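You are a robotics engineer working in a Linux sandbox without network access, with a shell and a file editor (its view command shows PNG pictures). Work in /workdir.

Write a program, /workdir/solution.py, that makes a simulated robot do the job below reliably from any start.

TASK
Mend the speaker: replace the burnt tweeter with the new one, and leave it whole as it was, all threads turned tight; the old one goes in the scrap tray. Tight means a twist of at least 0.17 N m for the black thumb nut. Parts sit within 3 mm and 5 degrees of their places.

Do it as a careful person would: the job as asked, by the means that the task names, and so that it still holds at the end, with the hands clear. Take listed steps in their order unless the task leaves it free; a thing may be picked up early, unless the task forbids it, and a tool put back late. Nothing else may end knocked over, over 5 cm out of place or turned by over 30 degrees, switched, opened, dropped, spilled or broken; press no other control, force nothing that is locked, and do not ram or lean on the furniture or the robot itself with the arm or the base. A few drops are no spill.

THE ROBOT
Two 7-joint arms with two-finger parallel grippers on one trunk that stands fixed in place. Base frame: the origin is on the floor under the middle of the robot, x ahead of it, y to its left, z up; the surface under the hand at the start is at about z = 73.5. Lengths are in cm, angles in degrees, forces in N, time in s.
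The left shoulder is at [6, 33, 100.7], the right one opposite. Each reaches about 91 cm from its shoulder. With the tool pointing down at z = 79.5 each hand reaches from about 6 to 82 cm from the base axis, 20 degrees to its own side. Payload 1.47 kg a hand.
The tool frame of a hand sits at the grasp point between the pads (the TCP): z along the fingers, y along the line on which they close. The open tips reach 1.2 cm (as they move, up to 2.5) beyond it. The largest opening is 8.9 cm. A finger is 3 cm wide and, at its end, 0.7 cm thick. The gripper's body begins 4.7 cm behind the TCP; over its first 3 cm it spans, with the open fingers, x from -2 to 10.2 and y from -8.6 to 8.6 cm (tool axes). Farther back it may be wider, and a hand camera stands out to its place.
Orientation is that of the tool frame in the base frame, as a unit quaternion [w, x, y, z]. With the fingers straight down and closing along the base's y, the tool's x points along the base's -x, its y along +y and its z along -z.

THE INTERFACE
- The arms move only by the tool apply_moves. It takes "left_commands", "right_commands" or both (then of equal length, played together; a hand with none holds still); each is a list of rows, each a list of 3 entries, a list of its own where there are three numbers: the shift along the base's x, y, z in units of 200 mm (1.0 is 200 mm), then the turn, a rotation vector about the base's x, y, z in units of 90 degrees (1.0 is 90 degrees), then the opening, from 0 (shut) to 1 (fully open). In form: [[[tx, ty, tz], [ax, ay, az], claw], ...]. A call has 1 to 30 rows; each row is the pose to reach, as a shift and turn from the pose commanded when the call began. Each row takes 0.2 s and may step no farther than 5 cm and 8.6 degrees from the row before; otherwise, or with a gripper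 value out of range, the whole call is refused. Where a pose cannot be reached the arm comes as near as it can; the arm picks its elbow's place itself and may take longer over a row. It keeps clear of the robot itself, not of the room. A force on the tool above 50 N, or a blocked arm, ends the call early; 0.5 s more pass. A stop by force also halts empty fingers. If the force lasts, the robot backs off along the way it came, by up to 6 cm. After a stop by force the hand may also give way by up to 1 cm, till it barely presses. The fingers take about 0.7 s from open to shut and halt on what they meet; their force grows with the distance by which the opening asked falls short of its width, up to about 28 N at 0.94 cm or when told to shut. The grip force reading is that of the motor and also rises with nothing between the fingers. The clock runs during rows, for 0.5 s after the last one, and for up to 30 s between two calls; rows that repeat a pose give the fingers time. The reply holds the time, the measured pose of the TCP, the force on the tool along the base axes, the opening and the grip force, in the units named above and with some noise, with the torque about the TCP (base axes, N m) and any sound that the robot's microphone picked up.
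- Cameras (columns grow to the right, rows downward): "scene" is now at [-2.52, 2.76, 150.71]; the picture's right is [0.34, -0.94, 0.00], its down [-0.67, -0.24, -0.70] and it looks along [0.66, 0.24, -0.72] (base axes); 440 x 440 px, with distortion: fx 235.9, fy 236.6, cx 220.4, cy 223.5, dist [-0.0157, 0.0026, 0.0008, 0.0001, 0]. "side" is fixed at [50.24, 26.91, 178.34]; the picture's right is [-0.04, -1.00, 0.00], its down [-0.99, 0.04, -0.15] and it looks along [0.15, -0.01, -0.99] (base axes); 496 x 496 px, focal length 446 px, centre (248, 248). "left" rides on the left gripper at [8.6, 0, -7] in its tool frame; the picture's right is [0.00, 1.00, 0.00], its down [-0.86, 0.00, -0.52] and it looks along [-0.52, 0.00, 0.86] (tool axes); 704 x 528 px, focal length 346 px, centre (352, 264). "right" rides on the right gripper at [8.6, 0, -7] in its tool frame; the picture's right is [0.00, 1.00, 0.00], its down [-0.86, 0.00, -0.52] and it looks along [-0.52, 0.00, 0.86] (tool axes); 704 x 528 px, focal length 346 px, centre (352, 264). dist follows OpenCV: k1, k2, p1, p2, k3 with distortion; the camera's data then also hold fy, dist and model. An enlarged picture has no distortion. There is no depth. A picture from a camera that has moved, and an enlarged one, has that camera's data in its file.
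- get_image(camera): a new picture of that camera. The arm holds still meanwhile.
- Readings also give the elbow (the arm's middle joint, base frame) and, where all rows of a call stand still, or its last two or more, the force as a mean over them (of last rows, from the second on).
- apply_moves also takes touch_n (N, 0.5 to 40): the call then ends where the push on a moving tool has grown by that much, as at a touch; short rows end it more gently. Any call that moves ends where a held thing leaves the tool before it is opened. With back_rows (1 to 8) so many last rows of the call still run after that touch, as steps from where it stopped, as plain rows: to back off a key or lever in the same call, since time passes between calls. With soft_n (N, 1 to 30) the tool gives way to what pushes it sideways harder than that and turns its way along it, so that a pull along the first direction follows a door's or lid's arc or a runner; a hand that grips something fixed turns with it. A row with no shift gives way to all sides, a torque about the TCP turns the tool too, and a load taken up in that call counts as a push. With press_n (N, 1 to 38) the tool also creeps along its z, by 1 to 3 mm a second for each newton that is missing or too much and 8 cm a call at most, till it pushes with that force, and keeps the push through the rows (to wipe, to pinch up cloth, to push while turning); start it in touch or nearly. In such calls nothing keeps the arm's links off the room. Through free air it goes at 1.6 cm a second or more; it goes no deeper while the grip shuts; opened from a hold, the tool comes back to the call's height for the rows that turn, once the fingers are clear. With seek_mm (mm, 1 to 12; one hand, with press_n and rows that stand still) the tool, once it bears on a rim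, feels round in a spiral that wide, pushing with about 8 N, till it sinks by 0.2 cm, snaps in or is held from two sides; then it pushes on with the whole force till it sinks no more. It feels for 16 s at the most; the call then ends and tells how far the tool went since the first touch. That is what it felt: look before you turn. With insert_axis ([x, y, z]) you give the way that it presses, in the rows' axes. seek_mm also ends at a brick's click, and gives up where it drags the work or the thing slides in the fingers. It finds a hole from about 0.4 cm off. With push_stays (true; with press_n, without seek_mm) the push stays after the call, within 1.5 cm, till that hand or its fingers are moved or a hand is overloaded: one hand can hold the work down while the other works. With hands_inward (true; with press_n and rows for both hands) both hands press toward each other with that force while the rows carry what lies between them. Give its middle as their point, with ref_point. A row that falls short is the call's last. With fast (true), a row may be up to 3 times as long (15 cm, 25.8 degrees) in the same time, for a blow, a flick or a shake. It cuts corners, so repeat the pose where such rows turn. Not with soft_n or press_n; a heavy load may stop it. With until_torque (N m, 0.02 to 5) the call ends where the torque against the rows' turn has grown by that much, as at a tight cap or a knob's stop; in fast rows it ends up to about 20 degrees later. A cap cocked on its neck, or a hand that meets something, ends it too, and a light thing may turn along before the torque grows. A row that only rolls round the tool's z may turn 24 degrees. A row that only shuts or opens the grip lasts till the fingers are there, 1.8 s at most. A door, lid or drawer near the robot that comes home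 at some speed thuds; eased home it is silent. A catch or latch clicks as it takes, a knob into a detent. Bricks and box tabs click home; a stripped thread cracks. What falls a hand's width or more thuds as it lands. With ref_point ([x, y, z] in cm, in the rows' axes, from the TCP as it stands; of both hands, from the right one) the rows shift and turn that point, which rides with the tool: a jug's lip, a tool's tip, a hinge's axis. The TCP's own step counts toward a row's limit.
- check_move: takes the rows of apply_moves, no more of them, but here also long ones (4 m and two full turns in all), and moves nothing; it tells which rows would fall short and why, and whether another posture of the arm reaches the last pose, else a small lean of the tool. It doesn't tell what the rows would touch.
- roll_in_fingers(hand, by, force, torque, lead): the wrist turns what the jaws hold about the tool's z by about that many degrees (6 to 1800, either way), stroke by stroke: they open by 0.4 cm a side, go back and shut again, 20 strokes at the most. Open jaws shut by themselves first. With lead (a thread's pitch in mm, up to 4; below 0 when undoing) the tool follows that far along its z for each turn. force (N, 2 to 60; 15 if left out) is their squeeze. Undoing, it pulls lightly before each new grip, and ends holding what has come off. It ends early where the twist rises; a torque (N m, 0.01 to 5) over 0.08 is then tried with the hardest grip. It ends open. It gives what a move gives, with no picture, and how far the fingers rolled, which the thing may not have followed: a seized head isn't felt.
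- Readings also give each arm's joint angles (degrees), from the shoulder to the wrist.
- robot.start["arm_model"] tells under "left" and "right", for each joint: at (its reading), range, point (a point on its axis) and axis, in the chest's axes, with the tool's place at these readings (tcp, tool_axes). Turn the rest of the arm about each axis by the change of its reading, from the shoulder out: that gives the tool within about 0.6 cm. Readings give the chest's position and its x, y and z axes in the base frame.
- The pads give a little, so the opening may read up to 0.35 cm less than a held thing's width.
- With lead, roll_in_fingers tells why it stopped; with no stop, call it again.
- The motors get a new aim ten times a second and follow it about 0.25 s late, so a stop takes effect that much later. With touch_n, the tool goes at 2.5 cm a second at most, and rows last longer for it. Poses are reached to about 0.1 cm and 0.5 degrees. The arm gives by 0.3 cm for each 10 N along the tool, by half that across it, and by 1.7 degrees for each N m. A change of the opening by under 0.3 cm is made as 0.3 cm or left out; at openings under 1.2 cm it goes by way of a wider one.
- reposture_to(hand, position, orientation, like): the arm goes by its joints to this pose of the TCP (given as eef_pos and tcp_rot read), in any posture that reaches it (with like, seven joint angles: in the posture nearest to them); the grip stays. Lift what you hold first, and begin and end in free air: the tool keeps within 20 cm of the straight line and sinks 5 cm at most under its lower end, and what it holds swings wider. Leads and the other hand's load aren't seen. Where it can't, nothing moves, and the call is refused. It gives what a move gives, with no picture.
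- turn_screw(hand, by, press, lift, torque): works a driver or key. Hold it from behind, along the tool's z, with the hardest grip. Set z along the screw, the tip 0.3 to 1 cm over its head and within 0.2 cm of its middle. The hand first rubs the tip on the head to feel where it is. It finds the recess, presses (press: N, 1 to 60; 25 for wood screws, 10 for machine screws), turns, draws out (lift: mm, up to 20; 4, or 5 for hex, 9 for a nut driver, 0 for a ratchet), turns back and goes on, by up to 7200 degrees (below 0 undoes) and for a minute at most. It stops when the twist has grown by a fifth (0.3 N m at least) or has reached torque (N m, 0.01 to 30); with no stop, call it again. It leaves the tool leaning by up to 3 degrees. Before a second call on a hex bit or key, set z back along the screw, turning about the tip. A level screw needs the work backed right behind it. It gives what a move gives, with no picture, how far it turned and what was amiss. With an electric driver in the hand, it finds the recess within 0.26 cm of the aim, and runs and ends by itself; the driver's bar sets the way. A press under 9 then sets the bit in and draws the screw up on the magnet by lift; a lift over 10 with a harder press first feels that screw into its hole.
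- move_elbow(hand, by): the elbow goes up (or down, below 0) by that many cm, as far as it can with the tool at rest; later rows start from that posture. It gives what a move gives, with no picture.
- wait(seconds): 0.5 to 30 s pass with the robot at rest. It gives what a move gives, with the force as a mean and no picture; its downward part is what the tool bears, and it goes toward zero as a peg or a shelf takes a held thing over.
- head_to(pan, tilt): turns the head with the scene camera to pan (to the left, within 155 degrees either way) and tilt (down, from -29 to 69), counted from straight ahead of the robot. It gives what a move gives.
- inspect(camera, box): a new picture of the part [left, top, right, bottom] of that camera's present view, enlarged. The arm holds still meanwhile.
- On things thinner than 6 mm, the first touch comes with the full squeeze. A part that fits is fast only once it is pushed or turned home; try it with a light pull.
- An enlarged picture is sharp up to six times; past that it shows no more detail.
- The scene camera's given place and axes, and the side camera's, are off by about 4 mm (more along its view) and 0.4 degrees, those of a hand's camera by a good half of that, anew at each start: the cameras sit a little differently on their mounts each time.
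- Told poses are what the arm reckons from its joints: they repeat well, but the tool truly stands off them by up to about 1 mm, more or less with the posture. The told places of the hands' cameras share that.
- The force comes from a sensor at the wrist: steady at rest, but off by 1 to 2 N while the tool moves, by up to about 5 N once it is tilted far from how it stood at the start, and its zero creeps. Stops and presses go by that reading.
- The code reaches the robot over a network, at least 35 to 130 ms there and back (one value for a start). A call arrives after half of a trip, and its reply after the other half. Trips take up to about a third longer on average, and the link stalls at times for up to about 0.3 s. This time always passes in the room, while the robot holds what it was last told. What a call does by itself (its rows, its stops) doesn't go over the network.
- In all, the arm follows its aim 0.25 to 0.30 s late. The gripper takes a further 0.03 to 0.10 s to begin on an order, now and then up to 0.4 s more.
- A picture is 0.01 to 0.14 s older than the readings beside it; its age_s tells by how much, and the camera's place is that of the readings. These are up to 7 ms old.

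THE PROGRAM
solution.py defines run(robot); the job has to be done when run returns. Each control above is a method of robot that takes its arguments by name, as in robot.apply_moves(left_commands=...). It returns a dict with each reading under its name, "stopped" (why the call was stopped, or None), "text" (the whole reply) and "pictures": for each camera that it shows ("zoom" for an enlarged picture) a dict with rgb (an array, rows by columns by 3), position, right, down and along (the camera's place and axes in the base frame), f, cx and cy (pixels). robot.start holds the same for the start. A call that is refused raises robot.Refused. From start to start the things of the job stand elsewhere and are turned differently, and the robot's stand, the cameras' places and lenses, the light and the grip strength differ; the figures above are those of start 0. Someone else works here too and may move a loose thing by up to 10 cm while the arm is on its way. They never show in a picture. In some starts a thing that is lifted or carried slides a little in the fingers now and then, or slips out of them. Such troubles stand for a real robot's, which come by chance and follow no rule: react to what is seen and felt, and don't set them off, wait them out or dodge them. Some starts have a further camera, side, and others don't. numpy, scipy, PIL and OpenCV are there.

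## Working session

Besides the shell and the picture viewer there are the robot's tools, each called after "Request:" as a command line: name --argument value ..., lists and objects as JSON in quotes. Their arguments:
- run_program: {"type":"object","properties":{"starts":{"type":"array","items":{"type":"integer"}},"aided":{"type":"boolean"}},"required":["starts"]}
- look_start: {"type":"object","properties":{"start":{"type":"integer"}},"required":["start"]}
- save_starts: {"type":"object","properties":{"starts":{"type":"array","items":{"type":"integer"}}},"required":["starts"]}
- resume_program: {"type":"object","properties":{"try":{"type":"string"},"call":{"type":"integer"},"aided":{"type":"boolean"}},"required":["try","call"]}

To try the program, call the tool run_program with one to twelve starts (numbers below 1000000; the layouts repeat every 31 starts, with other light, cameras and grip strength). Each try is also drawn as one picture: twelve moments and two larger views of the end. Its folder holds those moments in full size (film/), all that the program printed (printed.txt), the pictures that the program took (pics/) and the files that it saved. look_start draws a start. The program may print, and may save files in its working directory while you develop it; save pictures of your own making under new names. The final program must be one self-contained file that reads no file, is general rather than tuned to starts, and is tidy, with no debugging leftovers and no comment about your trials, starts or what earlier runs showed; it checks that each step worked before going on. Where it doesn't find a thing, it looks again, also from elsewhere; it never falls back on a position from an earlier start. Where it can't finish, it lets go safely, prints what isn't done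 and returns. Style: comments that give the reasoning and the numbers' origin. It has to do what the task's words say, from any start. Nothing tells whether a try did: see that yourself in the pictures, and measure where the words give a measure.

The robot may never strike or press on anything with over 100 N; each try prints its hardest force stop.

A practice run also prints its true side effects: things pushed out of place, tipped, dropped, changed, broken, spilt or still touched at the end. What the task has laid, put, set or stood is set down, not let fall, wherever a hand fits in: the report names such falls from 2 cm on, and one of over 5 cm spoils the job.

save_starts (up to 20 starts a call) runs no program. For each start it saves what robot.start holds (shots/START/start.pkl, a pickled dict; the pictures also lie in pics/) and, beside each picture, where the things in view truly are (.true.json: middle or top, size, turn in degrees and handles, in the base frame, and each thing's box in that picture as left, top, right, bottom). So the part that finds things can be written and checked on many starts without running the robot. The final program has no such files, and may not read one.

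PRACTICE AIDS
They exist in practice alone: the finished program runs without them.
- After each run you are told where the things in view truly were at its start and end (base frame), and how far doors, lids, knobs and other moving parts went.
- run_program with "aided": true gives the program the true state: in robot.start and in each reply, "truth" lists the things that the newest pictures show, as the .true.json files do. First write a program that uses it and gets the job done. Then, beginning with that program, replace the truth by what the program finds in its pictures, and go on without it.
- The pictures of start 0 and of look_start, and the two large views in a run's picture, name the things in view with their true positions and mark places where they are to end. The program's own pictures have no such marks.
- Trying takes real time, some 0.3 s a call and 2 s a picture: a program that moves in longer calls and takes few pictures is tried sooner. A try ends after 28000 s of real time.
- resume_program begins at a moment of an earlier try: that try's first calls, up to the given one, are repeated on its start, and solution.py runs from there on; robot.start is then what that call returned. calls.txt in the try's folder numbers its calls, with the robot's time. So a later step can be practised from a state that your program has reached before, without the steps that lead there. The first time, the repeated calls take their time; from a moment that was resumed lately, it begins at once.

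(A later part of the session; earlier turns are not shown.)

```bash
cd /workdir && ls && cat build.sh && wc -l dev/p*.py && cat dev/p3_vision.py
```

```text
__pycache__
build.sh
dev
dev_013
dev_015
final.py
la.sh
lg.sh
mont.py
pics
reach.py
runs
shots
solution.py
start0
summ.py
#!/bin/bash
cd /workdir
cat dev/p0_head.py dev/p1_geom.py <(echo; echo) dev/p2_parts.py dev/p3_vision.py dev/p4_arm.py dev/p5_job.py > final.py
if [ "$1" = final ]; then cp final.py solution.py; else cat final.py dev/tail_log.py $1 > solution.py; fi
python -m py_compile solution.py && wc -l solution.py
    5 dev/p0_head.py
   66 dev/p1_geom.py
  199 dev/p2_parts.py
  317 dev/p3_vision.py
  223 dev/p4_arm.py
  816 dev/p5_job.py
   10 dev/pm.py
 1636 total
# ----------------------------------------------------------------------------------------------
# Seeing: a part is found by its edges, which keep their place whatever the light and colour cast
# ----------------------------------------------------------------------------------------------


class View:
    """One picture of an arm's hand camera. It is rough till that camera has been calibrated."""

    def __init__(self, picture, arm, shrink=1.0):
        self.arm, self.rough = arm, arm.mount is None
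        self.told = np.eye(4)
        axes = np.column_stack([picture["right"], picture["down"], picture["along"]])
        self.told[:3, :3] = Rotation.from_matrix(axes).as_matrix()
        self.told[:3, 3] = picture["position"] - np.mean(arm.offsets, 0)
        self.camera = self.told if self.rough else self.told @ arm.mount
        full = np.asarray(picture["rgb"], np.float32)
        size = np.array(full.shape[1::-1])
        self.rgb = cv2.resize(full, np.round(size / shrink).astype(int),
                              interpolation=cv2.INTER_AREA)
        scale = self.rgb.shape[1::-1] / size
        self.focal = scale * [picture["f"], picture.get("fy", picture["f"])]
        # The told centre counts from the picture's corner, arrays from the first pixel's middle.
        self.centre = scale * [picture["cx"], picture["cy"]] - 0.5
        self.dist = picture.get("dist")
        # On a root scale an edge between two dark faces counts nearly as one between light ones.
        self.tone = cv2.GaussianBlur(np.sqrt(self.rgb + 12.0), (0, 0), 0.9)
        self.clear = np.ones(self.rgb.shape[:2], np.uint8)
        for hull in finger_hulls(arm["width"]):
            self.hide(apply(arm.pose, hull))

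    @property
    def eye(self):
        return self.camera[:3, 3]

    def project(self, points, camera=None):
        p = apply(inverse(self.camera if camera is None else camera), points)
        q = p[..., :2] / np.maximum(p[..., 2:], 0.5)
        if self.dist is not None:
            k1, k2, p1, p2, k3 = self.dist
            x, y = np.clip(q[..., 0], -2, 2), np.clip(q[..., 1], -2, 2)
            r2 = x * x + y * y
            radial = 1 + r2 * (k1 + r2 * (k2 + r2 * k3))
            q = np.stack([x * radial + 2 * p1 * x * y + p2 * (r2 + 2 * x * x),
                          y * radial + 2 * p2 * x * y + p1 * (r2 + 2 * y * y)], -1)
        return q * self.focal + self.centre

    def hide(self, corners):
        """Leaves out what a convex body with these corners covers."""
        hull = cv2.convexHull(np.clip(self.project(corners), -9000, 9000).astype(np.int32))
        cv2.fillConvexPoly(self.clear, hull, 0)

    def shows(self, pixels):
        rows, columns = self.clear.shape
        u, v = np.moveaxis(np.round(np.clip(pixels, -9000, 9000)).astype(int), -1, 0)
        inside = (u >= 3) & (u < columns - 3) & (v >= 3) & (v < rows - 3)
        return inside & (self.clear[np.clip(v, 0, rows - 1), np.clip(u, 0, columns - 1)] > 0)

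    def sample(self, image, pixels):
        return cv2.remap(image, pixels.astype(np.float32), None, cv2.INTER_LINEAR,
                         borderMode=cv2.BORDER_REPLICATE)

    def colour(self, points):
        """The median colour at those of the points that show, or None."""
        pixels = self.project(points)
        pixels = pixels[self.shows(pixels)]
        return np.median(self.sample(self.rgb, pixels[None])[0], 0) if len(pixels) > 2 else None

    def pixel_size(self, point):
        """How many cm a pixel spans at a point."""
        return max(apply(inverse(self.camera), point)[2], 3.0) / self.focal[0]


def level_grid(low, high, step, z):
    x, y = np.meshgrid(np.arange(low[0], high[0], step), np.arange(low[1], high[1], step))
    return np.stack([x, y, np.full_like(x, z)], -1)


def edge_field(view, grid):
    """Redraws the view from straight above and gives each cell's edge as a doubled-angle vector.

    Doubling the angle makes dark-to-light and light-to-dark the same edge. The length saturates,
    so that a faint edge all round a part outweighs a strong one along a piece of it.
    """
    pixels = view.project(grid)
    flat = cv2.GaussianBlur(view.sample(view.tone, pixels), (0, 0), 0.8)
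    gx, gy = (cv2.Sobel(flat, cv2.CV_32F, dx, 1 - dx) / 8 for dx in (1, 0))
    field = np.stack([(gx * gx - gy * gy).sum(-1), (2 * gx * gy).sum(-1)], -1)
    field /= (gx * gx + gy * gy).sum(-1, keepdims=True) + 0.12 ** 2
    return field * view.shows(pixels)[..., None].astype(np.float32)


def search(view, thing, turns, z, near, radius, count=3, coarse=False):
    """The best few poses of the thing in any of the turns, its origin at height z round near.

    A coarse search goes by the plainest edges alone and has larger cells, so the turns may be
    farther off. Its finds lie well apart, so that one straight edge doesn't yield them all.
    """
    origin = np.array([near[0], near[1], z])
    cell, apart = thing.size * np.array([1 / 16, 1] if coarse else [1 / 55, 1 / 4])
    shapes = [thing.showing(shifted(turn, origin), view.eye) for turn in turns]
    shapes = [edges[bound] if coarse else edges for edges, bound in shapes]
    shapes = [(apply(turn, s[:, :3]), apply(turn, s[:, 3:])) for turn, s in zip(turns, shapes)]
    heights = np.concatenate([points[:, 2] for points, _ in shapes])
    if not len(heights):
        return []
    # The picture is redrawn at the height of most edges; the others go there along the sight.
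    level = np.median(heights)
    slant = (view.eye - origin)[:2] / (view.eye[2] - z - level)
    shapes = [(p[:, :2] - (p[:, 2:] - level) * slant, t[:, :2] - t[:, 2:] * slant)
              for p, t in shapes]
    step = max(view.pixel_size(origin + (0, 0, level)), cell, radius / 400)
    half = int(max(np.abs(points).max(initial=0) for points, _ in shapes) / step) + 2
    border = radius + (half + 1) * step
    grid = level_grid(origin[:2] - border, origin[:2] + border, step, z + level)
    field = edge_field(view, grid)
    best = np.full(np.subtract(grid.shape[:2], 2 * half), -1, np.float32)
    best_turn = np.zeros(best.shape, int)
    for number, (points, runs) in enumerate(shapes):
        columns, rows = np.round(points / step).astype(int).T + half
        angle = 2 * np.arctan2(runs[:, 0], -runs[:, 1])
        pattern = np.zeros((2 * half + 1, 2 * half + 1, 2), np.float32)
        np.add.at(pattern, (rows, columns), np.c_[np.cos(angle), np.sin(angle)])
        score = cv2.matchTemplate(field, pattern / max(len(points), 70), cv2.TM_CCORR)
        best_turn[score > best] = number
        best = np.maximum(best, score)
    found = []
    for _ in range(40):
        _, score, _, (column, row) = cv2.minMaxLoc(best)
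        if score < 0.1 or len(found) == count:
            break
        cv2.circle(best, (column, row), max(2, int(apart / step)), -1.0, -1)
        at = shifted(turns[best_turn[row, column]], (*grid[row + half, column + half, :2], z))
        if has_its_colour(view, thing, at):
            found.append(at)
    return found


def has_its_colour(view, thing, at):
    if thing.tint is None:
        return True
    colour = view.colour(apply(at, thing.swatch))
    return colour is not None and thing.tint(*colour)


def match_edges(view, thing, at, span):
    """Looks across each visible edge of the thing, span pixels either way, for the picture's.

    Returns the model points, the edge normals in the picture, the matched pixels, a weight
    from 0 (no edge there) to 1, and which edges the picture was bound to show.
    """
    edges, bound = thing.showing(at, view.eye)
    pixels = view.project(apply(at, edges[:, :3]))
    keep = view.shows(pixels)
    edges, bound, pixels = edges[keep], bound[keep], pixels[keep]
    if not len(edges):
        return edges[:, :3], pixels, pixels, np.zeros(0), bound
    along = unit(view.project(apply(at, edges[:, :3] + 0.01 * edges[:, 3:])) - pixels)
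    across = np.c_[along[:, 1], -along[:, 0]]
    offsets = np.arange(-span - 1, span + 1.01, 0.5)
    line = pixels[:, None] + offsets[None, :, None] * across[:, None]
    profile = sum(view.sample(view.tone, line + k * along[:, None]) for k in (-1, 0, 1)) / 3
    slope = np.linalg.norm(profile[:, 2:] - profile[:, :-2], axis=-1)
    left, middle, right = slope[:, :-2], slope[:, 1:-1], slope[:, 2:]
    offsets = offsets[2:-2]
    strength = middle ** 2 / (middle ** 2 + 0.15 ** 2)
    merit = (middle >= left) & (middle > right)
    merit = merit * strength * middle ** 0.25 * np.exp(-0.5 * (offsets / (0.7 * span)) ** 2)
    pick = (np.arange(len(edges)), merit.argmax(1))
    bend = np.minimum(left[pick] - 2 * middle[pick] + right[pick], -1e-6)
    offset = offsets[pick[1]] + np.clip(0.25 * (left[pick] - right[pick]) / bend, -0.25, 0.25)
    weight = np.where(merit[pick] > 0, strength[pick], 0.0)
    return edges[:, :3], across, pixels + offset[:, None] * across, weight, bound


def misfit(view, matches, at, scale, camera=None):
    """The pixel errors, so bent that a wrong match beyond scale counts little (Cauchy's loss)."""
    points, across, pixels, weight, _ = matches
    off = ((view.project(apply(at, points), camera) - pixels) * across).sum(1)
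    return np.sign(off) * scale * np.sqrt(np.log1p(weight * (off / scale) ** 2))


# What a fit may change: shifts along the base's axes, and turns about the thing's own.
SLIDE, LIFT, ROCK, TIP, TURN = (0, 1), (2,), (3,), (4,), (5,)
ANY = SLIDE + LIFT + ROCK + TIP + TURN


def fit(views, thing, at, free, slack=0.0):
    """Draws the thing onto the pictures' edges, from which it may lie slack cm off.

    Returns the pose, the share of its visible edge points that lie on an edge, and their number.
    """
    def changed(values):
        full = np.zeros(6)
        full[free] = values
        return shifted(at @ pose(turn=10 * full[3:]), full[:3])

    def errors(values):
        # The small pull toward the start keeps what the edges don't tell from running off.
        new = changed(values)
        return np.concatenate([0.3 * values, *(misfit(view, matched, new, reach / 4)
                                               for view, matched in zip(views, matches))])

    free = [way for way in free if thing.period or way not in TURN]
    span = np.clip(slack / views[0].pixel_size(at[:3, 3]), 4, 16)
    for reach in [*np.geomspace(span, 2, 2 if span < 6 else 3), 2.0]:
        matches = [match_edges(view, thing, at, reach) for view in views]
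        if sum(matched[3].sum() for matched in matches) < 10:
            return at, 0.0, 0.0
        at = changed(least_squares(errors, np.zeros(len(free)), max_nfev=15).x)
    met = sought = 0.0
    for view in views:
        points, across, pixels, weight, bound = match_edges(view, thing, at, 2.0)
        off = ((view.project(apply(at, points)) - pixels) * across).sum(1)
        met += (weight * (np.abs(off) < 1.0)).sum()
        sought += np.maximum(bound, weight).sum()
    # Under 70 points are too few to tell a thing by, so those lacking count as missed.
    return at, met / max(sought, 70), met


def settle(view, thing, guess, slack):
    """Fits the thing at the height and lean of the guess. Returns what fit returns."""
    z, big = guess[2, 3], thing.size > 10
    at, share, met = loose = fit([view], thing, guess, SLIDE + TURN, slack)
    if share > 0.15 and view.rough:
        # As told, the camera may stand 0.8 cm too near or too far. That changes the size, of a
        # big thing by more than one fit makes up for.
        sight = unit(view.eye - at[:3, 3])
        starts = [shifted(at, nearer * sight) for nearer in ((0, -0.8, 0.8) if big else (0,))]
        loose = max((fit([view], thing, start, SLIDE + TURN + LIFT, 0.7 if big else 0.4)
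                     for start in starts), key=lambda found: found[2])
    if loose[1] > 0.35 and big:
        # On a big thing even the 1 mm by which the hand's told pose is off shows.
        loose = fit([view], thing, loose[0], ANY)
    if abs(loose[0][2, 3] - z) > 1.5 or lean_of(loose[0]) > 2 or loose[1] < share:
        return at, share, met
    return upright((*loose[0][:2, 3], z), yaw_of(loose[0])) if big else at, *loose[1:]


def any_way(views, part, floors, near, radius, count):
    """Fits of a part that may lie any way on any of the floors, as (pose, share), best first."""
    fits = []
    for turns, floor in itertools.product(part.postures(), floors):
        z = floor - part.corners(turns[0])[:, 2].min()
        for at in search(views[0], part, turns, z, near, radius, count, coarse=True):
            at = fit(views, part, fit(views, part, at, ANY, 0.4)[0], ANY)[0]
            # Each view stands off by its own 1 mm or so, and is judged without that.
            share, met = np.mean([fit([view], part, at, SLIDE)[1:] for view in views], 0)
            # Postures with like silhouettes differ in the inner edges, so here all of them count.
            sought = np.mean([len(part.showing(at, view.eye)[0]) for view in views])
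            fits.append((met ** 2 / max(sought, 70), at, share))
    return [found[1:] for found in sorted(fits, key=lambda found: -found[0])]


def calibrate(views, speaker, poses):
    """The correction of the camera's told pose that makes the views agree on the speaker.

    poses are the speaker's poses as fitted in each view. Taken with the wrist turned to different
    sides, the views show the mounting error as a disagreement. Returns the correction, the
    speaker's pose and the median misfit in pixels.
    """
    def unpack(v):
        # The views can't tell a lower camera from a higher speaker, so its height is held.
        return pose(v[:3], v[3:6]), upright((*v[6:8], SPEAKER_Z), v[8])

    def errors(v):
        mount, at = unpack(v)
        fits = [misfit(view, m, at, scale, view.told @ mount) for view, m in zip(views, matches)]
        return np.concatenate([*fits, 2 * v[:6]])

    values = np.r_[np.zeros(6), poses[0][:2, 3], yaw_of(poses[0])]
    for scale in (4, 1, 0.5, 0.5):
        if scale != 1:
            matches = [match_edges(view, speaker, at, 2.5) for view, at in zip(views, poses)]
        result = least_squares(errors, values)
        values = result.x
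        mount, at = unpack(values)
        poses = [at] * len(views)
        for view in views:
            view.camera = view.told @ mount
    return mount, at, float(np.median(np.abs(result.fun)))


class Table:
    """A map of where the table top was seen to be bare."""

    STEP = 0.5

    def __init__(self):
        self.grid = level_grid((35, -60), (105, 100), self.STEP, TABLE_Z)
        self.bare = np.zeros(self.grid.shape[:2], bool)

    def update(self, view, speaker):
        """Bare is what is even and coloured like most of the ground round the speaker."""
        pixels = view.project(self.grid)
        ray = view.eye - self.grid
        shown = view.shows(pixels) & (np.hypot(ray[..., 0], ray[..., 1]) < 1.2 * ray[..., 2])
        sample = shown & self.bare
        if sample.sum() < 200:
            sample = shown & (np.abs(speaker.level_distance(self.grid) - 9) < 6)
        if sample.sum() < 200:
            return
        shade = np.log(view.sample(view.tone, pixels))
        steep = np.hypot(*np.gradient(shade, axis=(0, 1))).max(-1)
        shade -= np.median(shade[sample], 0)
        light = shade.mean(-1)
        cast = np.linalg.norm(shade - light[..., None], axis=-1)
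        like = (cast < 0.08) & (np.abs(light) < 0.3) & (steep < 0.06)
        self.bare |= shown & like

    def room(self):
        """For each cell, how far the nearest one is that is not known to be bare."""
        return cv2.distanceTransform(self.bare.astype(np.uint8), cv2.DIST_L2, 5) * self.STEP

    def avoid(self, point):
        self.bare &= np.linalg.norm(self.grid[..., :2] - point[:2], axis=-1) > 2
```

```bash
cd /workdir && cat dev/t43.py && cat dev/x_slip.py && cat dev/sub.py
```

```text
exec(open('dev/t1.py').read())
import re, os
from multiprocessing import Pool
KEY={'face plate': 'aluminium face plate', 'near nut': 'black thumb nut', 'far nut': 'black thumb nut'}
def cases(pats):
    out=[]
    for run in sorted(r[5:] for p in pats for r in glob.glob('runs/'+p)):
        firsts=[]; ns=[]; sp=None; hand=None
        for l in open(f'runs/{run}/log.txt'):
            if 'see speaker' in l and 'True' in l.split('TRUE')[0]:
                m=re.search(r'True \[(.*?)\] (\S+)',l); sp=upright([float(x) for x in m[1].split()],float(m[2]))
            if 'inspect look_closely<find_fallen' in l: firsts.append(int(l.split()[0]))
            if 'inspect look_closely<measure' in l: ns.append(int(l.split()[0]))
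            if 'move<travel<measure' in l: hand=eval(re.search(r' l (\[.*?\])',l)[1])
            m=re.search(r'    measure (.*?) (True|False) .*TRUE (.*)',l)
            if m:
                if len(ns)>=2:
                    tr=[t for t in eval(m[3]) if gap(t[0],hand)<2.2]
                    out.append((run,firsts[-9:],ns,sp,m[1],hand,tr,m[2]))
                ns=[]
    return out
def views_of(c):
    run,firsts,ns,sp,name,hand,tr,ok=c
    d,_=V(run,ns[0]); b=Bench(Fake(d['last'])); b.speaker.at=sp; part=[t for t in b.parts if t.name==name][0]
    point=np.array([*hand[:2],SPEAKER_Z if b.speaker.covers(np.array(hand)) else TABLE_Z])
    first=firsts[-1]
    if gap(V(run,first-1)[1].eye,point)>11: first=min(firsts[::-1],key=lambda n: gap(V(run,n-1)[1].eye,point))
    vs=[]
    for n in [first,*ns]:
        v0=V(run,n-1)[1]; k=np.clip(v0.pixel_size(point+(0,0,4 if n==first else 0.65*part.size))/min(part.size/40,0.05),1,4); vs.append(V(run,n,k=k)[1])
    return vs,part,point
def judge(views,part,at):
    at = fit(views, part, fit(views, part, at, ANY, 0.4)[0], ANY)[0]
    share, met = np.mean([fit([view], part, at, SLIDE)[1:] for view in views], 0)
    sought = np.mean([len(part.showing(at, view.eye)[0]) for view in views])
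    return met ** 2 / max(sought, 70), at, share
def one(c):
    views,part,point=views_of(c); t0=time.time(); res=[]; fits=[]
    for turns, floor in itertools.product(part.postures(), point[2]+np.arange(-1.6,2.5,0.8)):
        z = floor - part.corners(turns[0])[:, 2].min()
        fits+=[judge(views,part,at) for at in search(views[0], part, turns, z, point, 1.5, 1, coarse=True)]
    def best():
        fits.sort(key=lambda f:-f[0]); 
        if not fits: return None
        _,at,s=fits[0]; cen=apply(at,(part.low+part.high)/2)
        return round(float(s),2), round(lean_of(at)), *([round(float(np.linalg.norm(cen-c[6][0][0])),1)] if c[6] else [])
    res.append(best()); t1=time.time()
    for rnd in range(3):
        at=fits[0][1]; frame=upright(apply(at,(part.low+part.high)/2),heading(at[:3,2]))
        fits+=[judge(views,part,frame@upright((*sh,0),turn)@inverse(frame)@at) for sh in [(0,0),(.4,0),(-.4,0),(0,.4),(0,-.4)] for turn in (0,180)]
        res.append(best())
    return c[0][4:],c[2][0],c[4],c[7],'T' if c[6] else '-',c[6][0][2] if c[6] else '',res,round(t1-t0),round(time.time()-t1)
if __name__=='__main__':
    C=cases(sys.argv[2:]); pos=[c for c in C if c[6]]; neg=[c for c in C if not c[6]]
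    print(len(pos),len(neg)); sel=eval(sys.argv[1])
    with Pool(2) as P:
        for r in P.imap(one,sel): print(*r,flush=True)
import zlib
def run(robot):
    rob = _Rob(robot)
    rng = np.random.default_rng(zlib.crc32(np.asarray(robot.start['pictures']['scene']['rgb']).tobytes()) + SEED)
    hold0, pick0, done = Bench.check_hold, Bench.pick_up, []
    def slip(b, arm, where):
        part = arm.load
        if len(done) >= 4 or part in done or rng.random() > 0.28: return
        done.append(part); p = arm.aim[:3, 3].copy()
        free = where == 'hover' and b.speaker.level_distance(p) > 3 and part is not b.plate and p[0] > 60
        tilt = rng.choice([45, 60, 80]) if free and rng.random() < 0.8 else 0
        log('SLIP', rob.n, part.name, where, tilt); _print('SLIP', part.name, where, tilt)
        if tilt:
            arm.move(hand_pose((p[0], p[1], 90), arm.bearing(p), tilt)); arm.move(shifted(arm.aim, (0, 0, -8 if tilt < 70 else -5)), 1.0)
        else:
            a = rng.uniform(0, 6.3); r = rng.uniform(0, 1.2)
            arm.move(shifted(arm.aim, (0, 0, rng.uniform(0.3, 1.5)))); arm.move(shifted(arm.aim, (r * np.cos(a), r * np.sin(a), 0)))
        arm.load = None; arm.play([(STILL, STILL, part.claw)] * 5); arm.set_claw(0.0); part.astray = True
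        raise Setback(f"the {part.name} slipped out of the fingers")
    def check_hold(self, arm):
        slip(self, arm, 'hover'); return hold0(self, arm)
    def pick_up(self, part):
        arm = pick0(self, part); slip(self, arm, 'lift'); return arm
    Bench.check_hold, Bench.pick_up = check_hold, pick_up
    _run(rob)
SEED = 1
def sub(path, old, new):
    s=open(path).read(); assert s.count(old)==1,(path,old,s.count(old)); open(path,'w').write(s.replace(old,new))
P1,P2,P3,P4,P5=['dev/p1_geom.py','dev/p2_parts.py','dev/p3_vision.py','dev/p4_arm.py','dev/p5_job.py']
```

```bash
cd /workdir && sed -n 1,420p dev/p5_job.py
```

```text
# ----------------------------------------------------------------------------------------------
# The work bench: finding, picking up and setting down
# ----------------------------------------------------------------------------------------------

PAD_MIDDLE = 2.05  # the middle of the pads' hold lies so far beyond the TCP
TILTS = (-20, 60)  # within these, the gripper's body and the wrist stay higher than the finger tips
CLEAR_Z = SPEAKER_Z + 4.3  # 1.5 cm over the nuts, which are the highest things in reach
# Points over which a hand camera looks for things, and how high above the table.
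LOOKOUTS = [("left", 66, 20, 52), ("left", 64, 52, 42), ("left", 64, -2, 40),
            ("right", 68, -18, 44), ("left", 72, 32, 32), ("right", 64, -28, 36)]


class Bench:
    def __init__(self, robot):
        self.left, self.right = Arm(robot, "left"), Arm(robot, "right")
        self.table, self.speaker, self.tray = Table(), make_speaker(), make_tray()
        self.plate = make_plate()
        self.nuts = [make_nut(name, self.speaker) for name in ("near nut", "far nut")]
        self.burnt = make_tweeter("burnt tweeter", self.speaker,
                                  lambda red, green, blue: red > 0.95 * blue)
        self.new = make_tweeter("new tweeter", self.speaker,
                                lambda red, green, blue: blue > 1.7 * red)
        self.parts = [self.plate, *self.nuts, self.burnt, self.new]
        self.threaded = set(self.nuts)

    def lying(self, *but):
        """The things whose place is known and that are in no hand."""
        but += (self.left.load, self.right.load)
        return [thing for thing in (self.speaker, self.tray, *self.parts)
                if thing.at is not None and not thing.astray and thing not in but]

    def is_on_speaker(self, thing):
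        return thing in self.parts and self.speaker.covers(thing.place)

    def rest_height(self, thing, point):
        """The height of the thing's origin when it stands upright at that point."""
        if thing not in self.parts:
            return TABLE_Z - thing.low[2]
        studs = apply(self.speaker.at, [(-STUD_X, 0, 0), (STUD_X, 0, 0)])
        if thing in self.nuts and min(gap(point, stud) for stud in studs) < 1:
            # On a stud a nut stays as high as it was left, and one that fell there stays on top.
            return thing.place[2] if thing in self.threaded else SPEAKER_Z + NUT_START
        if thing in self.nuts and self.plate in self.lying() and self.plate.covers(point):
            return self.plate.place[2] + self.plate.high[2]
        if thing in (self.burnt, self.new) and gap(point, self.speaker.place) < 0.6:
            return SPEAKER_Z
        if self.speaker.covers(point):
            return SPEAKER_Z - thing.low[2]
        return (TRAY_Z if self.tray.covers(point) else TABLE_Z) - thing.low[2]

    def is_twin(self, thing, at):
        """Whether what looks like the thing in that pose is the other one of its shape."""
        return any(thing in pair and other in pair and gap(other.place, at[:3, 3]) < 1.5
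                   for pair in (self.nuts, (self.burnt, self.new)) for other in self.lying(thing))

    def may_stand(self, thing, at):
        """Whether the thing is upright in that pose, and something level bears it."""
        return (lean_of(at) < 1 and abs(self.rest_height(thing, at[:3, 3]) - at[2, 3]) < 0.1
                and not self.is_twin(thing, at))

    def candidates(self, view, thing, near, radius):
        """Fits of the upright thing within radius of near, at each height that it may have."""
        yaws = np.arange(0, max(thing.period, 1), 4)
        if thing.period and radius < 3:
            yaws = yaw_of(thing.at) + np.arange(-8, 9, 2)
        elif thing is self.speaker and thing.at is not None:
            # Where its ends are out of view, it also fits turned end for end about the woofer.
            yaws = yaw_of(thing.at) + np.arange(-80, 81, 4)
        turns = [upright(STILL, yaw) for yaw in yaws]
        ground = level_grid(np.subtract(near[:2], radius), np.add(near[:2], radius + 0.01),
                            radius / 6, 0).reshape(-1, 3)
        ground = [*ground, *(other.place for other in self.lying()
                             if gap(other.place, near) < 1.5 * radius)]
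        fits = []
        for z in {round(self.rest_height(thing, point), 2) for point in ground}:
            # The search is as coarse as about a fortieth of the thing's size.
            fits += [settle(view, thing, guess, thing.size / 40)
                     for guess in search(view, thing, turns, z, near, radius)]
            if thing.at is not None and abs(thing.place[2] - z) < 0.1:
                unmoved = upright((*thing.place[:2], z), yaw_of(thing.at))
                fits.append(settle(view, thing, unmoved, 0))
        return [(at, share) for at, share, _ in sorted(fits, key=lambda found: -found[2])
                if share > 0.3 and self.may_stand(thing, at) and has_its_colour(view, thing, at)]

    def see(self, view, thing, near, radius):
        """Looks for the upright thing within radius of near, and notes its pose if it is there."""
        enlarged = []
        for at, share in self.candidates(view, thing, near, radius):
            if thing in self.nuts:
                # Small and black as it is, only an enlarged view tells a nut from other things.
                if len(enlarged) == 4 or any(gap(at[:3, 3], other) < 0.3 for other in enlarged):
                    continue
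                enlarged.append(at[:3, 3])
                close = view.arm.look_closely(view, thing, thing.corners(at))
                at, share, _ = settle(close, thing, at, 0.15)
            if share > thing.sure:
                self.note(thing, at)
                return True
        return False

    def note(self, thing, at):
        if thing.at is not None and thing.period == 180:
            # Of its two like ends, take each to be the one that was there before.
            at = at @ upright(STILL, 180 * (at[:3, 0] @ thing.at[:3, 0] < 0))
        if thing is self.speaker and thing.at is not None:
            for part in self.lying(thing):
                if self.is_on_speaker(part):
                    part.at = at @ inverse(thing.at) @ part.at
        thing.at, thing.astray = at, False

    def see_again(self, view, thing):
        """Looks where the thing was, then as far round it as someone may have moved it."""
        # A tray that was moved along one of its walls would still half fit where it was.
        radii = [13] if thing is self.tray else [1.5, 13]
        return any(self.see(view, thing, thing.place, radius) for radius in radii)

    def look_out(self, side, x, y, height):
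        arm = self.left if side == "left" else self.right
        self.make_way_for(arm)
        arm.unfold(arm.vantage((x, y, TABLE_Z), height))
        return arm.look()

    def measure(self, part, first, point):
        """Looks from all round at a part that fell near a point of the ground.

        Notes how it lies, or returns False if it isn't there.
        """
        arm, views = self.left, [first]
        region = box_corners(point - part.size * np.array([1.3, 1.3, 0]), point + 1.3 * part.size)
        for twist in (-90, -30, 30, 90):
            above = (*point[:2], max(point[2] + 9, CLEAR_Z + 2.5))
            hand = arm.within_reach(hand_pose(above, arm.bearing(point) + twist))
            if not self.speaker.hides(point[None] + (0, 0, 1), apply(hand, CAMERA)).any():
                self.travel(arm, hand)
                views.append(arm.look_closely(arm.look(), part, region))
        # It may hang in the tweeter's hole, or lie on the plate, a stud or the tray's rim.
        floors = point[2] + np.arange(-1.6, 2.5, 0.8)
        for at, share in any_way(views, part, floors, point, 1.5, 1)[:1]:
            # From all round, a mere look-alike fits with about half of its edges at best.
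            if len(views) > 2 and share > 0.61 and not self.is_twin(part, at):
                if not part.period:  # its own y is made level, for the fingers to close along
                    at = upright(at[:3, 3], heading(at[:3, 2])) @ pose(turn=(0, lean_of(at), 0))
                standing = upright((*at[:2, 3], self.rest_height(part, at[:3, 3])), yaw_of(at))
                stands = lean_of(at) < 5 and abs(standing[2, 3] - at[2, 3]) < 0.25
                self.note(part, standing if stands else at)
                return True
        return False

    def try_finds(self, part, finds):
        """Measures at the first few finds that lie apart. True if one of them is the part."""
        tried = []
        for _, view, point in finds:
            if len(tried) < 4 and all(gap(point, other) > part.size for other in tried):
                if self.measure(part, view, point):
                    return True
                tried.append(point)
        return False

    def find_fallen(self, part):
        """Searches patch by patch for a part that may lie any way, the nearest patches first."""
        floors, doubtful = [TABLE_Z + 0.2, TABLE_Z + 2.2, SPEAKER_Z, SPEAKER_Z + 1.6], []
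        for aside in sorted(itertools.product((0, 12, -12), repeat=2), key=np.linalg.norm):
            middle, likely = part.place[:2] + aside, []
            view = self.look_out("left", *middle, 32)
            self.see_again(view, self.speaker)
            patch = ring(7 + part.size, TABLE_Z + 4, 2, middle)[:, :3]
            close = self.left.look_closely(view, part, patch)
            for at, share in any_way([close], part, floors, middle, 8, 4):
                ground = SPEAKER_Z if self.speaker.covers(at[:3, 3]) else TABLE_Z
                over_ground = part.corners(at)[:, 2].min() - ground
                if share > 0.4 and -2.5 < over_ground < 3.5 and not self.is_twin(part, at):
                    find = share, close, np.array([*at[:2, 3], ground])
                    (likely if share > 0.58 else doubtful).append(find)
            if self.try_finds(part, likely):
                return True
        # In a single view, a part on its side may fit no better than a look-alike does.
        return self.try_finds(part, sorted(doubtful, key=lambda find: -find[0]))

    def hunt(self, thing):
        """Looks for a thing that isn't where it was, first round there, then all over the table."""
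        if thing.astray and self.find_fallen(thing):
            return
        lookouts = list(LOOKOUTS)
        if thing.at is not None:
            x, y, _ = thing.place
            side = "left" if y > -10 else "right"
            lookouts = [(side, x, y + aside, 32) for aside in (0, 10, -10)] + lookouts
        for side, x, y, height in lookouts:
            view = self.look_out(side, x, y, height)
            if thing is not self.speaker:
                self.see_again(view, self.speaker)
            if self.see(view, thing, (x, y), 0.8 * height):
                return
        if thing.at is not None and thing in self.parts and thing not in self.threaded:
            thing.astray = True  # it may have toppled
        raise Setback(f"the {thing.name} is nowhere to be seen")

    def make_way_for(self, arm):
        """Draws the other arm back to its own side."""
        other = self.right if arm is self.left else self.left
        if gap(other.aim[:3, 3], other.folded[:3, 3]) > 3:
            other.unfold(other.folded)

    def travel(self, arm, target):
        """Goes up, across and down, so that the hand and its load pass over everything."""
        self.make_way_for(arm)
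        if arm.aim[2, 3] > SPEAKER_Z + 20:  # from a lookout, or from being folded
            above = hand_pose((*target[:2, 3], SPEAKER_Z + 16), arm.bearing(target[:3, 3]))
            arm.unfold(arm.within_reach(above))
        for end in (arm.aim, target):
            lack = CLEAR_Z - arm.lowest(end)
            if lack > 0.3 and gap(arm.aim[:3, 3], target[:3, 3]) > 1:
                arm.move(arm.within_reach(shifted(end, (0, 0, lack))), 3.0)
        arm.move(target, 3.0 if arm.load else 4.5)

    def crowding(self, hand, part):
        """Grows as the opened hand comes within 2 cm of other things; 100 or more if it touches."""
        points = apply(hand, hand_points(part.claw * FULL_OPENING))
        gaps = [thing.distance(points).min() for thing in self.lying(part)]
        gaps = np.array([*gaps, points[:, 2].min() - TABLE_Z])
        return (np.maximum(2 - gaps, 0) ** 2).sum() + 100 * (gaps < 0.1).sum()

    def grips(self, part):
        """The hand's poses that close across the part, each with what speaks against it."""
        middle = apply(part.at, (0, 0, part.grip - PAD_MIDDLE))
        for turn, tilt in itertools.product(range(0, 360, part.period or 15), range(-20, 41, 10)):
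            across = part.at[:3, :3] @ upright(STILL, turn)[:3, 1]
            slope = np.degrees(np.arcsin(np.clip(across[2], -1, 1)))
            if abs(slope) > 35:
                continue
            hand = upright(middle, heading(across) - 90) @ pose(turn=(slope, 0, 0))
            hand = hand @ hand_pose(STILL, 0, tilt)
            # Best is a hold that has the part upright when the hand is, as it needs no other.
            upright_at = tilt_for(inverse(hand) @ part.at)
            cost = abs(upright_at) / 4 + 2 * (abs(upright_at) > 8) + abs(slope) / 10
            cost += abs(upright_at - np.clip(upright_at, *TILTS)) / 2
            for aside, deeper in itertools.product((0, -0.7, 0.7), (0, -0.4, 0.4)):
                # Off the pads' middle the hold is weaker, but the finger tips may have more room.
                yield (cost + 8 * (bool(aside) + bool(deeper)),
                       hand @ pose((aside, 0, deeper - PAD_MIDDLE)))

    def choose_grip(self, part, former=None):
        """The arm and the hand's pose with the most room, and with no more tilt than reach asks."""
        options = []
        for (cost, hand), arm in itertools.product(self.grips(part), (self.left, self.right)):
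            twist = abs(arm.twist(hand))
            if twist <= 100 and arm.reaches(shifted(hand, (0, 0, 2))):
                if former is not None:  # a look is the more exact, the less the hand moves after it
                    cost += np.linalg.norm(turn_of(hand @ inverse(former))) / 30
                options.append((cost + twist / 100 + 6 * (arm is self.right), arm, hand))
        least, best = 100 + min((option[0] for option in options), default=0), None
        for cost, arm, hand in sorted(options, key=lambda option: option[0]):
            if cost < least and (cost := cost + self.crowding(hand, part)) < least:
                least, best = cost, (arm, hand)
        if best is None:
            part.astray = part not in self.threaded  # it may have been mistaken
            raise Setback(f"no hand gets at the {part.name}")
        return best

    def approach(self, part):
        """Brings open fingers over the part, looking twice on the way, as it may be moved."""
        for _ in range(5):
            if part.astray:
                self.hunt(part)
            arm, grip = self.choose_grip(part)
            arm.set_claw(part.claw)
            if not self.may_stand(part, part.at):
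                # As it lies oddly it was just measured, and will be again if the grip fails.
                part.astray = True
                self.travel(arm, arm.within_reach(grip @ pose((0, 0, -6))))
                return arm, grip
            for back in (10, 3.5):
                self.travel(arm, arm.within_reach(grip @ pose((0, 0, -back))))
                view, before = arm.look(), part.place
                things = [self.speaker, part] if self.is_on_speaker(part) else [part]
                missing = next((thing for thing in things if not self.see_again(view, thing)), None)
                if missing:
                    self.hunt(missing)
                if missing or gap(before, part.place) > 1.5:
                    break
                chosen, grip = self.choose_grip(part, grip)
                if chosen is not arm:
                    break
            else:
                return arm, grip
        raise Setback(f"the {part.name} doesn't stay where it is seen")

    def close_on(self, arm, part, grip):
        arm.move(arm.within_reach(grip @ pose((0, 0, -3))))
        if not arm.follow(grip, 0.5, touch_n=6):
            raise Setback(f"the fingers met something on the way to the {part.name}")
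        arm.set_claw(0.0)
        if not -0.45 < arm["width"] - part.width < 0.25:
            arm.set_claw(part.claw)
            raise Setback(f"the fingers didn't close on the {part.name}")

    def pick_up(self, part):
        """Returns the arm that then holds the part, lifted clear of what it stood on or in."""
        for arm in (self.left, self.right):
            if arm.load is part:
                return arm
        arm, grip = self.approach(part)
        self.close_on(arm, part, grip)
        arm.take(part)
        # It leaves a hole or the studs along its own axis, even where it has jammed there askew.
        way = part.at[:3, 2] if lean_of(part.at) < 40 else np.array([0, 0, 1])
        if not arm.follow(shifted(arm.aim, 2.6 * way), 0.5, touch_n=12):
            arm.follow(grip, 0.5)
            arm.release()
            part.astray = True
            raise Setback(f"the {part.name} doesn't come free")
        return arm

    def fetch(self, part):
        """Gets the part into the left hand, so held that it is upright when the hand is.

        One that lies askew, or that only a tilted hand or the right one reaches, is first stood
        nearer. From upside down that takes two turns.
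        """
        for _ in range(5):
            arm = self.pick_up(part)
            if arm is self.left and abs(tilt_for(arm.held)) < 8:
                return arm
            self.set_aside(arm)
        raise Setback(f"the {part.name} can't be brought upright into the left hand")

    def check_hold(self, arm):
        """Measures how the part sits in the fingers.

        Returns a view of what lies round it, and whether the part could be made out.
        """
        part, view = arm.load, arm.look()
        expected = arm.pose @ arm.held
        close = arm.look_closely(view, part, part.corners(expected)) if part in self.nuts else view
        # Between two flat pads a part can slide, and tip about the line on which they close.
        best, most = None, 0
        for tip, sink in itertools.product((0, 12, -12, 25, -25), (0, 0.4, 0.8, 1.2)):
            start = shifted(expected @ pose(turn=(0, tip, 0)), (0, 0, -sink))
            point = start[:3, 3]
            found = search(close, part, [shifted(start, -point)], point[2], point, 1.5, 1)
            for guess in [start, *found]:
                at, share, met = fit([close], part, guess, SLIDE + LIFT + TURN + TIP, 0.2)
                if share > part.sure and met > most:
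                    best, most, plain = at, met, share > part.sure + 0.13
            if best is not None and plain:
                break
        if best is not None:
            if np.radians(lean_of(inverse(expected) @ best)) * part.size < 0.06:
                # So little at the rim is the picture's noise rather than a tipping.
                level = shifted(expected, best[:3, 3] - expected[:3, 3])
                best = fit([close], part, level, SLIDE + LIFT + TURN)[0]
            part.at, arm.held = best, inverse(arm.pose) @ best
        view.hide(part.corners(part.at))
        return view, best is not None

    def hand_for(self, arm, point, facing):
        """The hand's pose that has the held part upright at the point."""
        hand = inverse(arm.held)
        return upright(point, facing - yaw_of(hand)) @ hand

    def hand_on(self, arm, ground, tilt=0.0):
        """The hand's pose that sets the held part on a point of the ground.

        The part is as nearly upright as the hand's TILTS allow, but for the tilt asked.
        """
        hand = hand_pose(STILL, arm.bearing(ground), np.clip(tilt_for(arm.held) + tilt, *TILTS))
        return shifted(hand, ground - (*(hand @ arm.held)[:2, 3], arm.lowest(hand)))

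    def lower(self, arm, hand, leeway):
        """Lowers the part till it bears, slowly from leeway over the pose on.

        Returns how high it stays.
        """
        arm.move(shifted(hand, (0, 0, max(leeway, arm.aim[2, 3] - hand[2, 3]))), 2.0)
        if (arm.follow(shifted(hand, (0, 0, leeway)), 0.5, touch_n=6)
                and arm.follow(shifted(hand, (0, 0, -leeway)), 0.15, touch_n=4)):
            raise Setback(f"nothing bears the {arm.load.name}")
        return arm.pose[2, 3] - hand[2, 3]

    def set_down(self, arm, hand, measured):
        """Lowers the part, lets go and draws back. False, with it held, if it bears too early."""
        part, lean = arm.load, lean_of(hand @ arm.held)
        leeway = 0.6 if measured and lean < 3 else 2.0
        if self.lower(arm, hand, leeway + 0.2) > leeway:
            return False
        arm.release()
        part.at, part.astray = upright((hand @ arm.held)[:3, 3], yaw_of(part.at)), lean > 3
        arm.rise(7 if self.tray.covers(part.place) else 5)
        return True

    def free_spot(self, arm):
        """The nearest bare place for the arm's load that the left hand gets at."""
        part = arm.load
        size = np.hypot(*part.high[:2]) if part.period else part.high[0]
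        room = self.table.room() - size
        for thing in self.lying(part):
            room = np.minimum(room, thing.level_distance(self.table.grid) - size)
        points, room = self.table.grid[room > 1], room[room > 1]
        from_left = np.linalg.norm(points[:, :2] - self.left.shoulder[:2], axis=1)
        cost = (np.linalg.norm(points[:, :2] - part.place[:2], axis=1)
                + 8 * np.maximum(4.5 - room, 0) + 6 * np.maximum(from_left - 66, 0))
        for point in points[np.argsort(cost)]:
            hand = self.hand_on(arm, point)
            if (arm.reaches(shifted(hand, (0, 0, 11)))
                    and self.crowding(shifted(hand, (0, 0, 0.3)), part) < 3.5):
                return point
        raise Setback(f"there is no bare place for the {part.name}")

    def set_aside(self, arm):
        """Stands the held part on the table, after seeing that nothing was moved to that place."""
        part = arm.load
        for _ in range(4):
            point = self.free_spot(arm)
            self.travel(arm, shifted(self.hand_on(arm, point), (0, 0, 9)))
            view, measured = self.check_hold(arm)
            for thing in self.lying():
                if thing.level_distance(point) < 10 + part.size and not self.is_on_speaker(thing):
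                    self.see_again(view, thing)
            if min(thing.level_distance(point) for thing in self.lying()) > part.size:
                break
```

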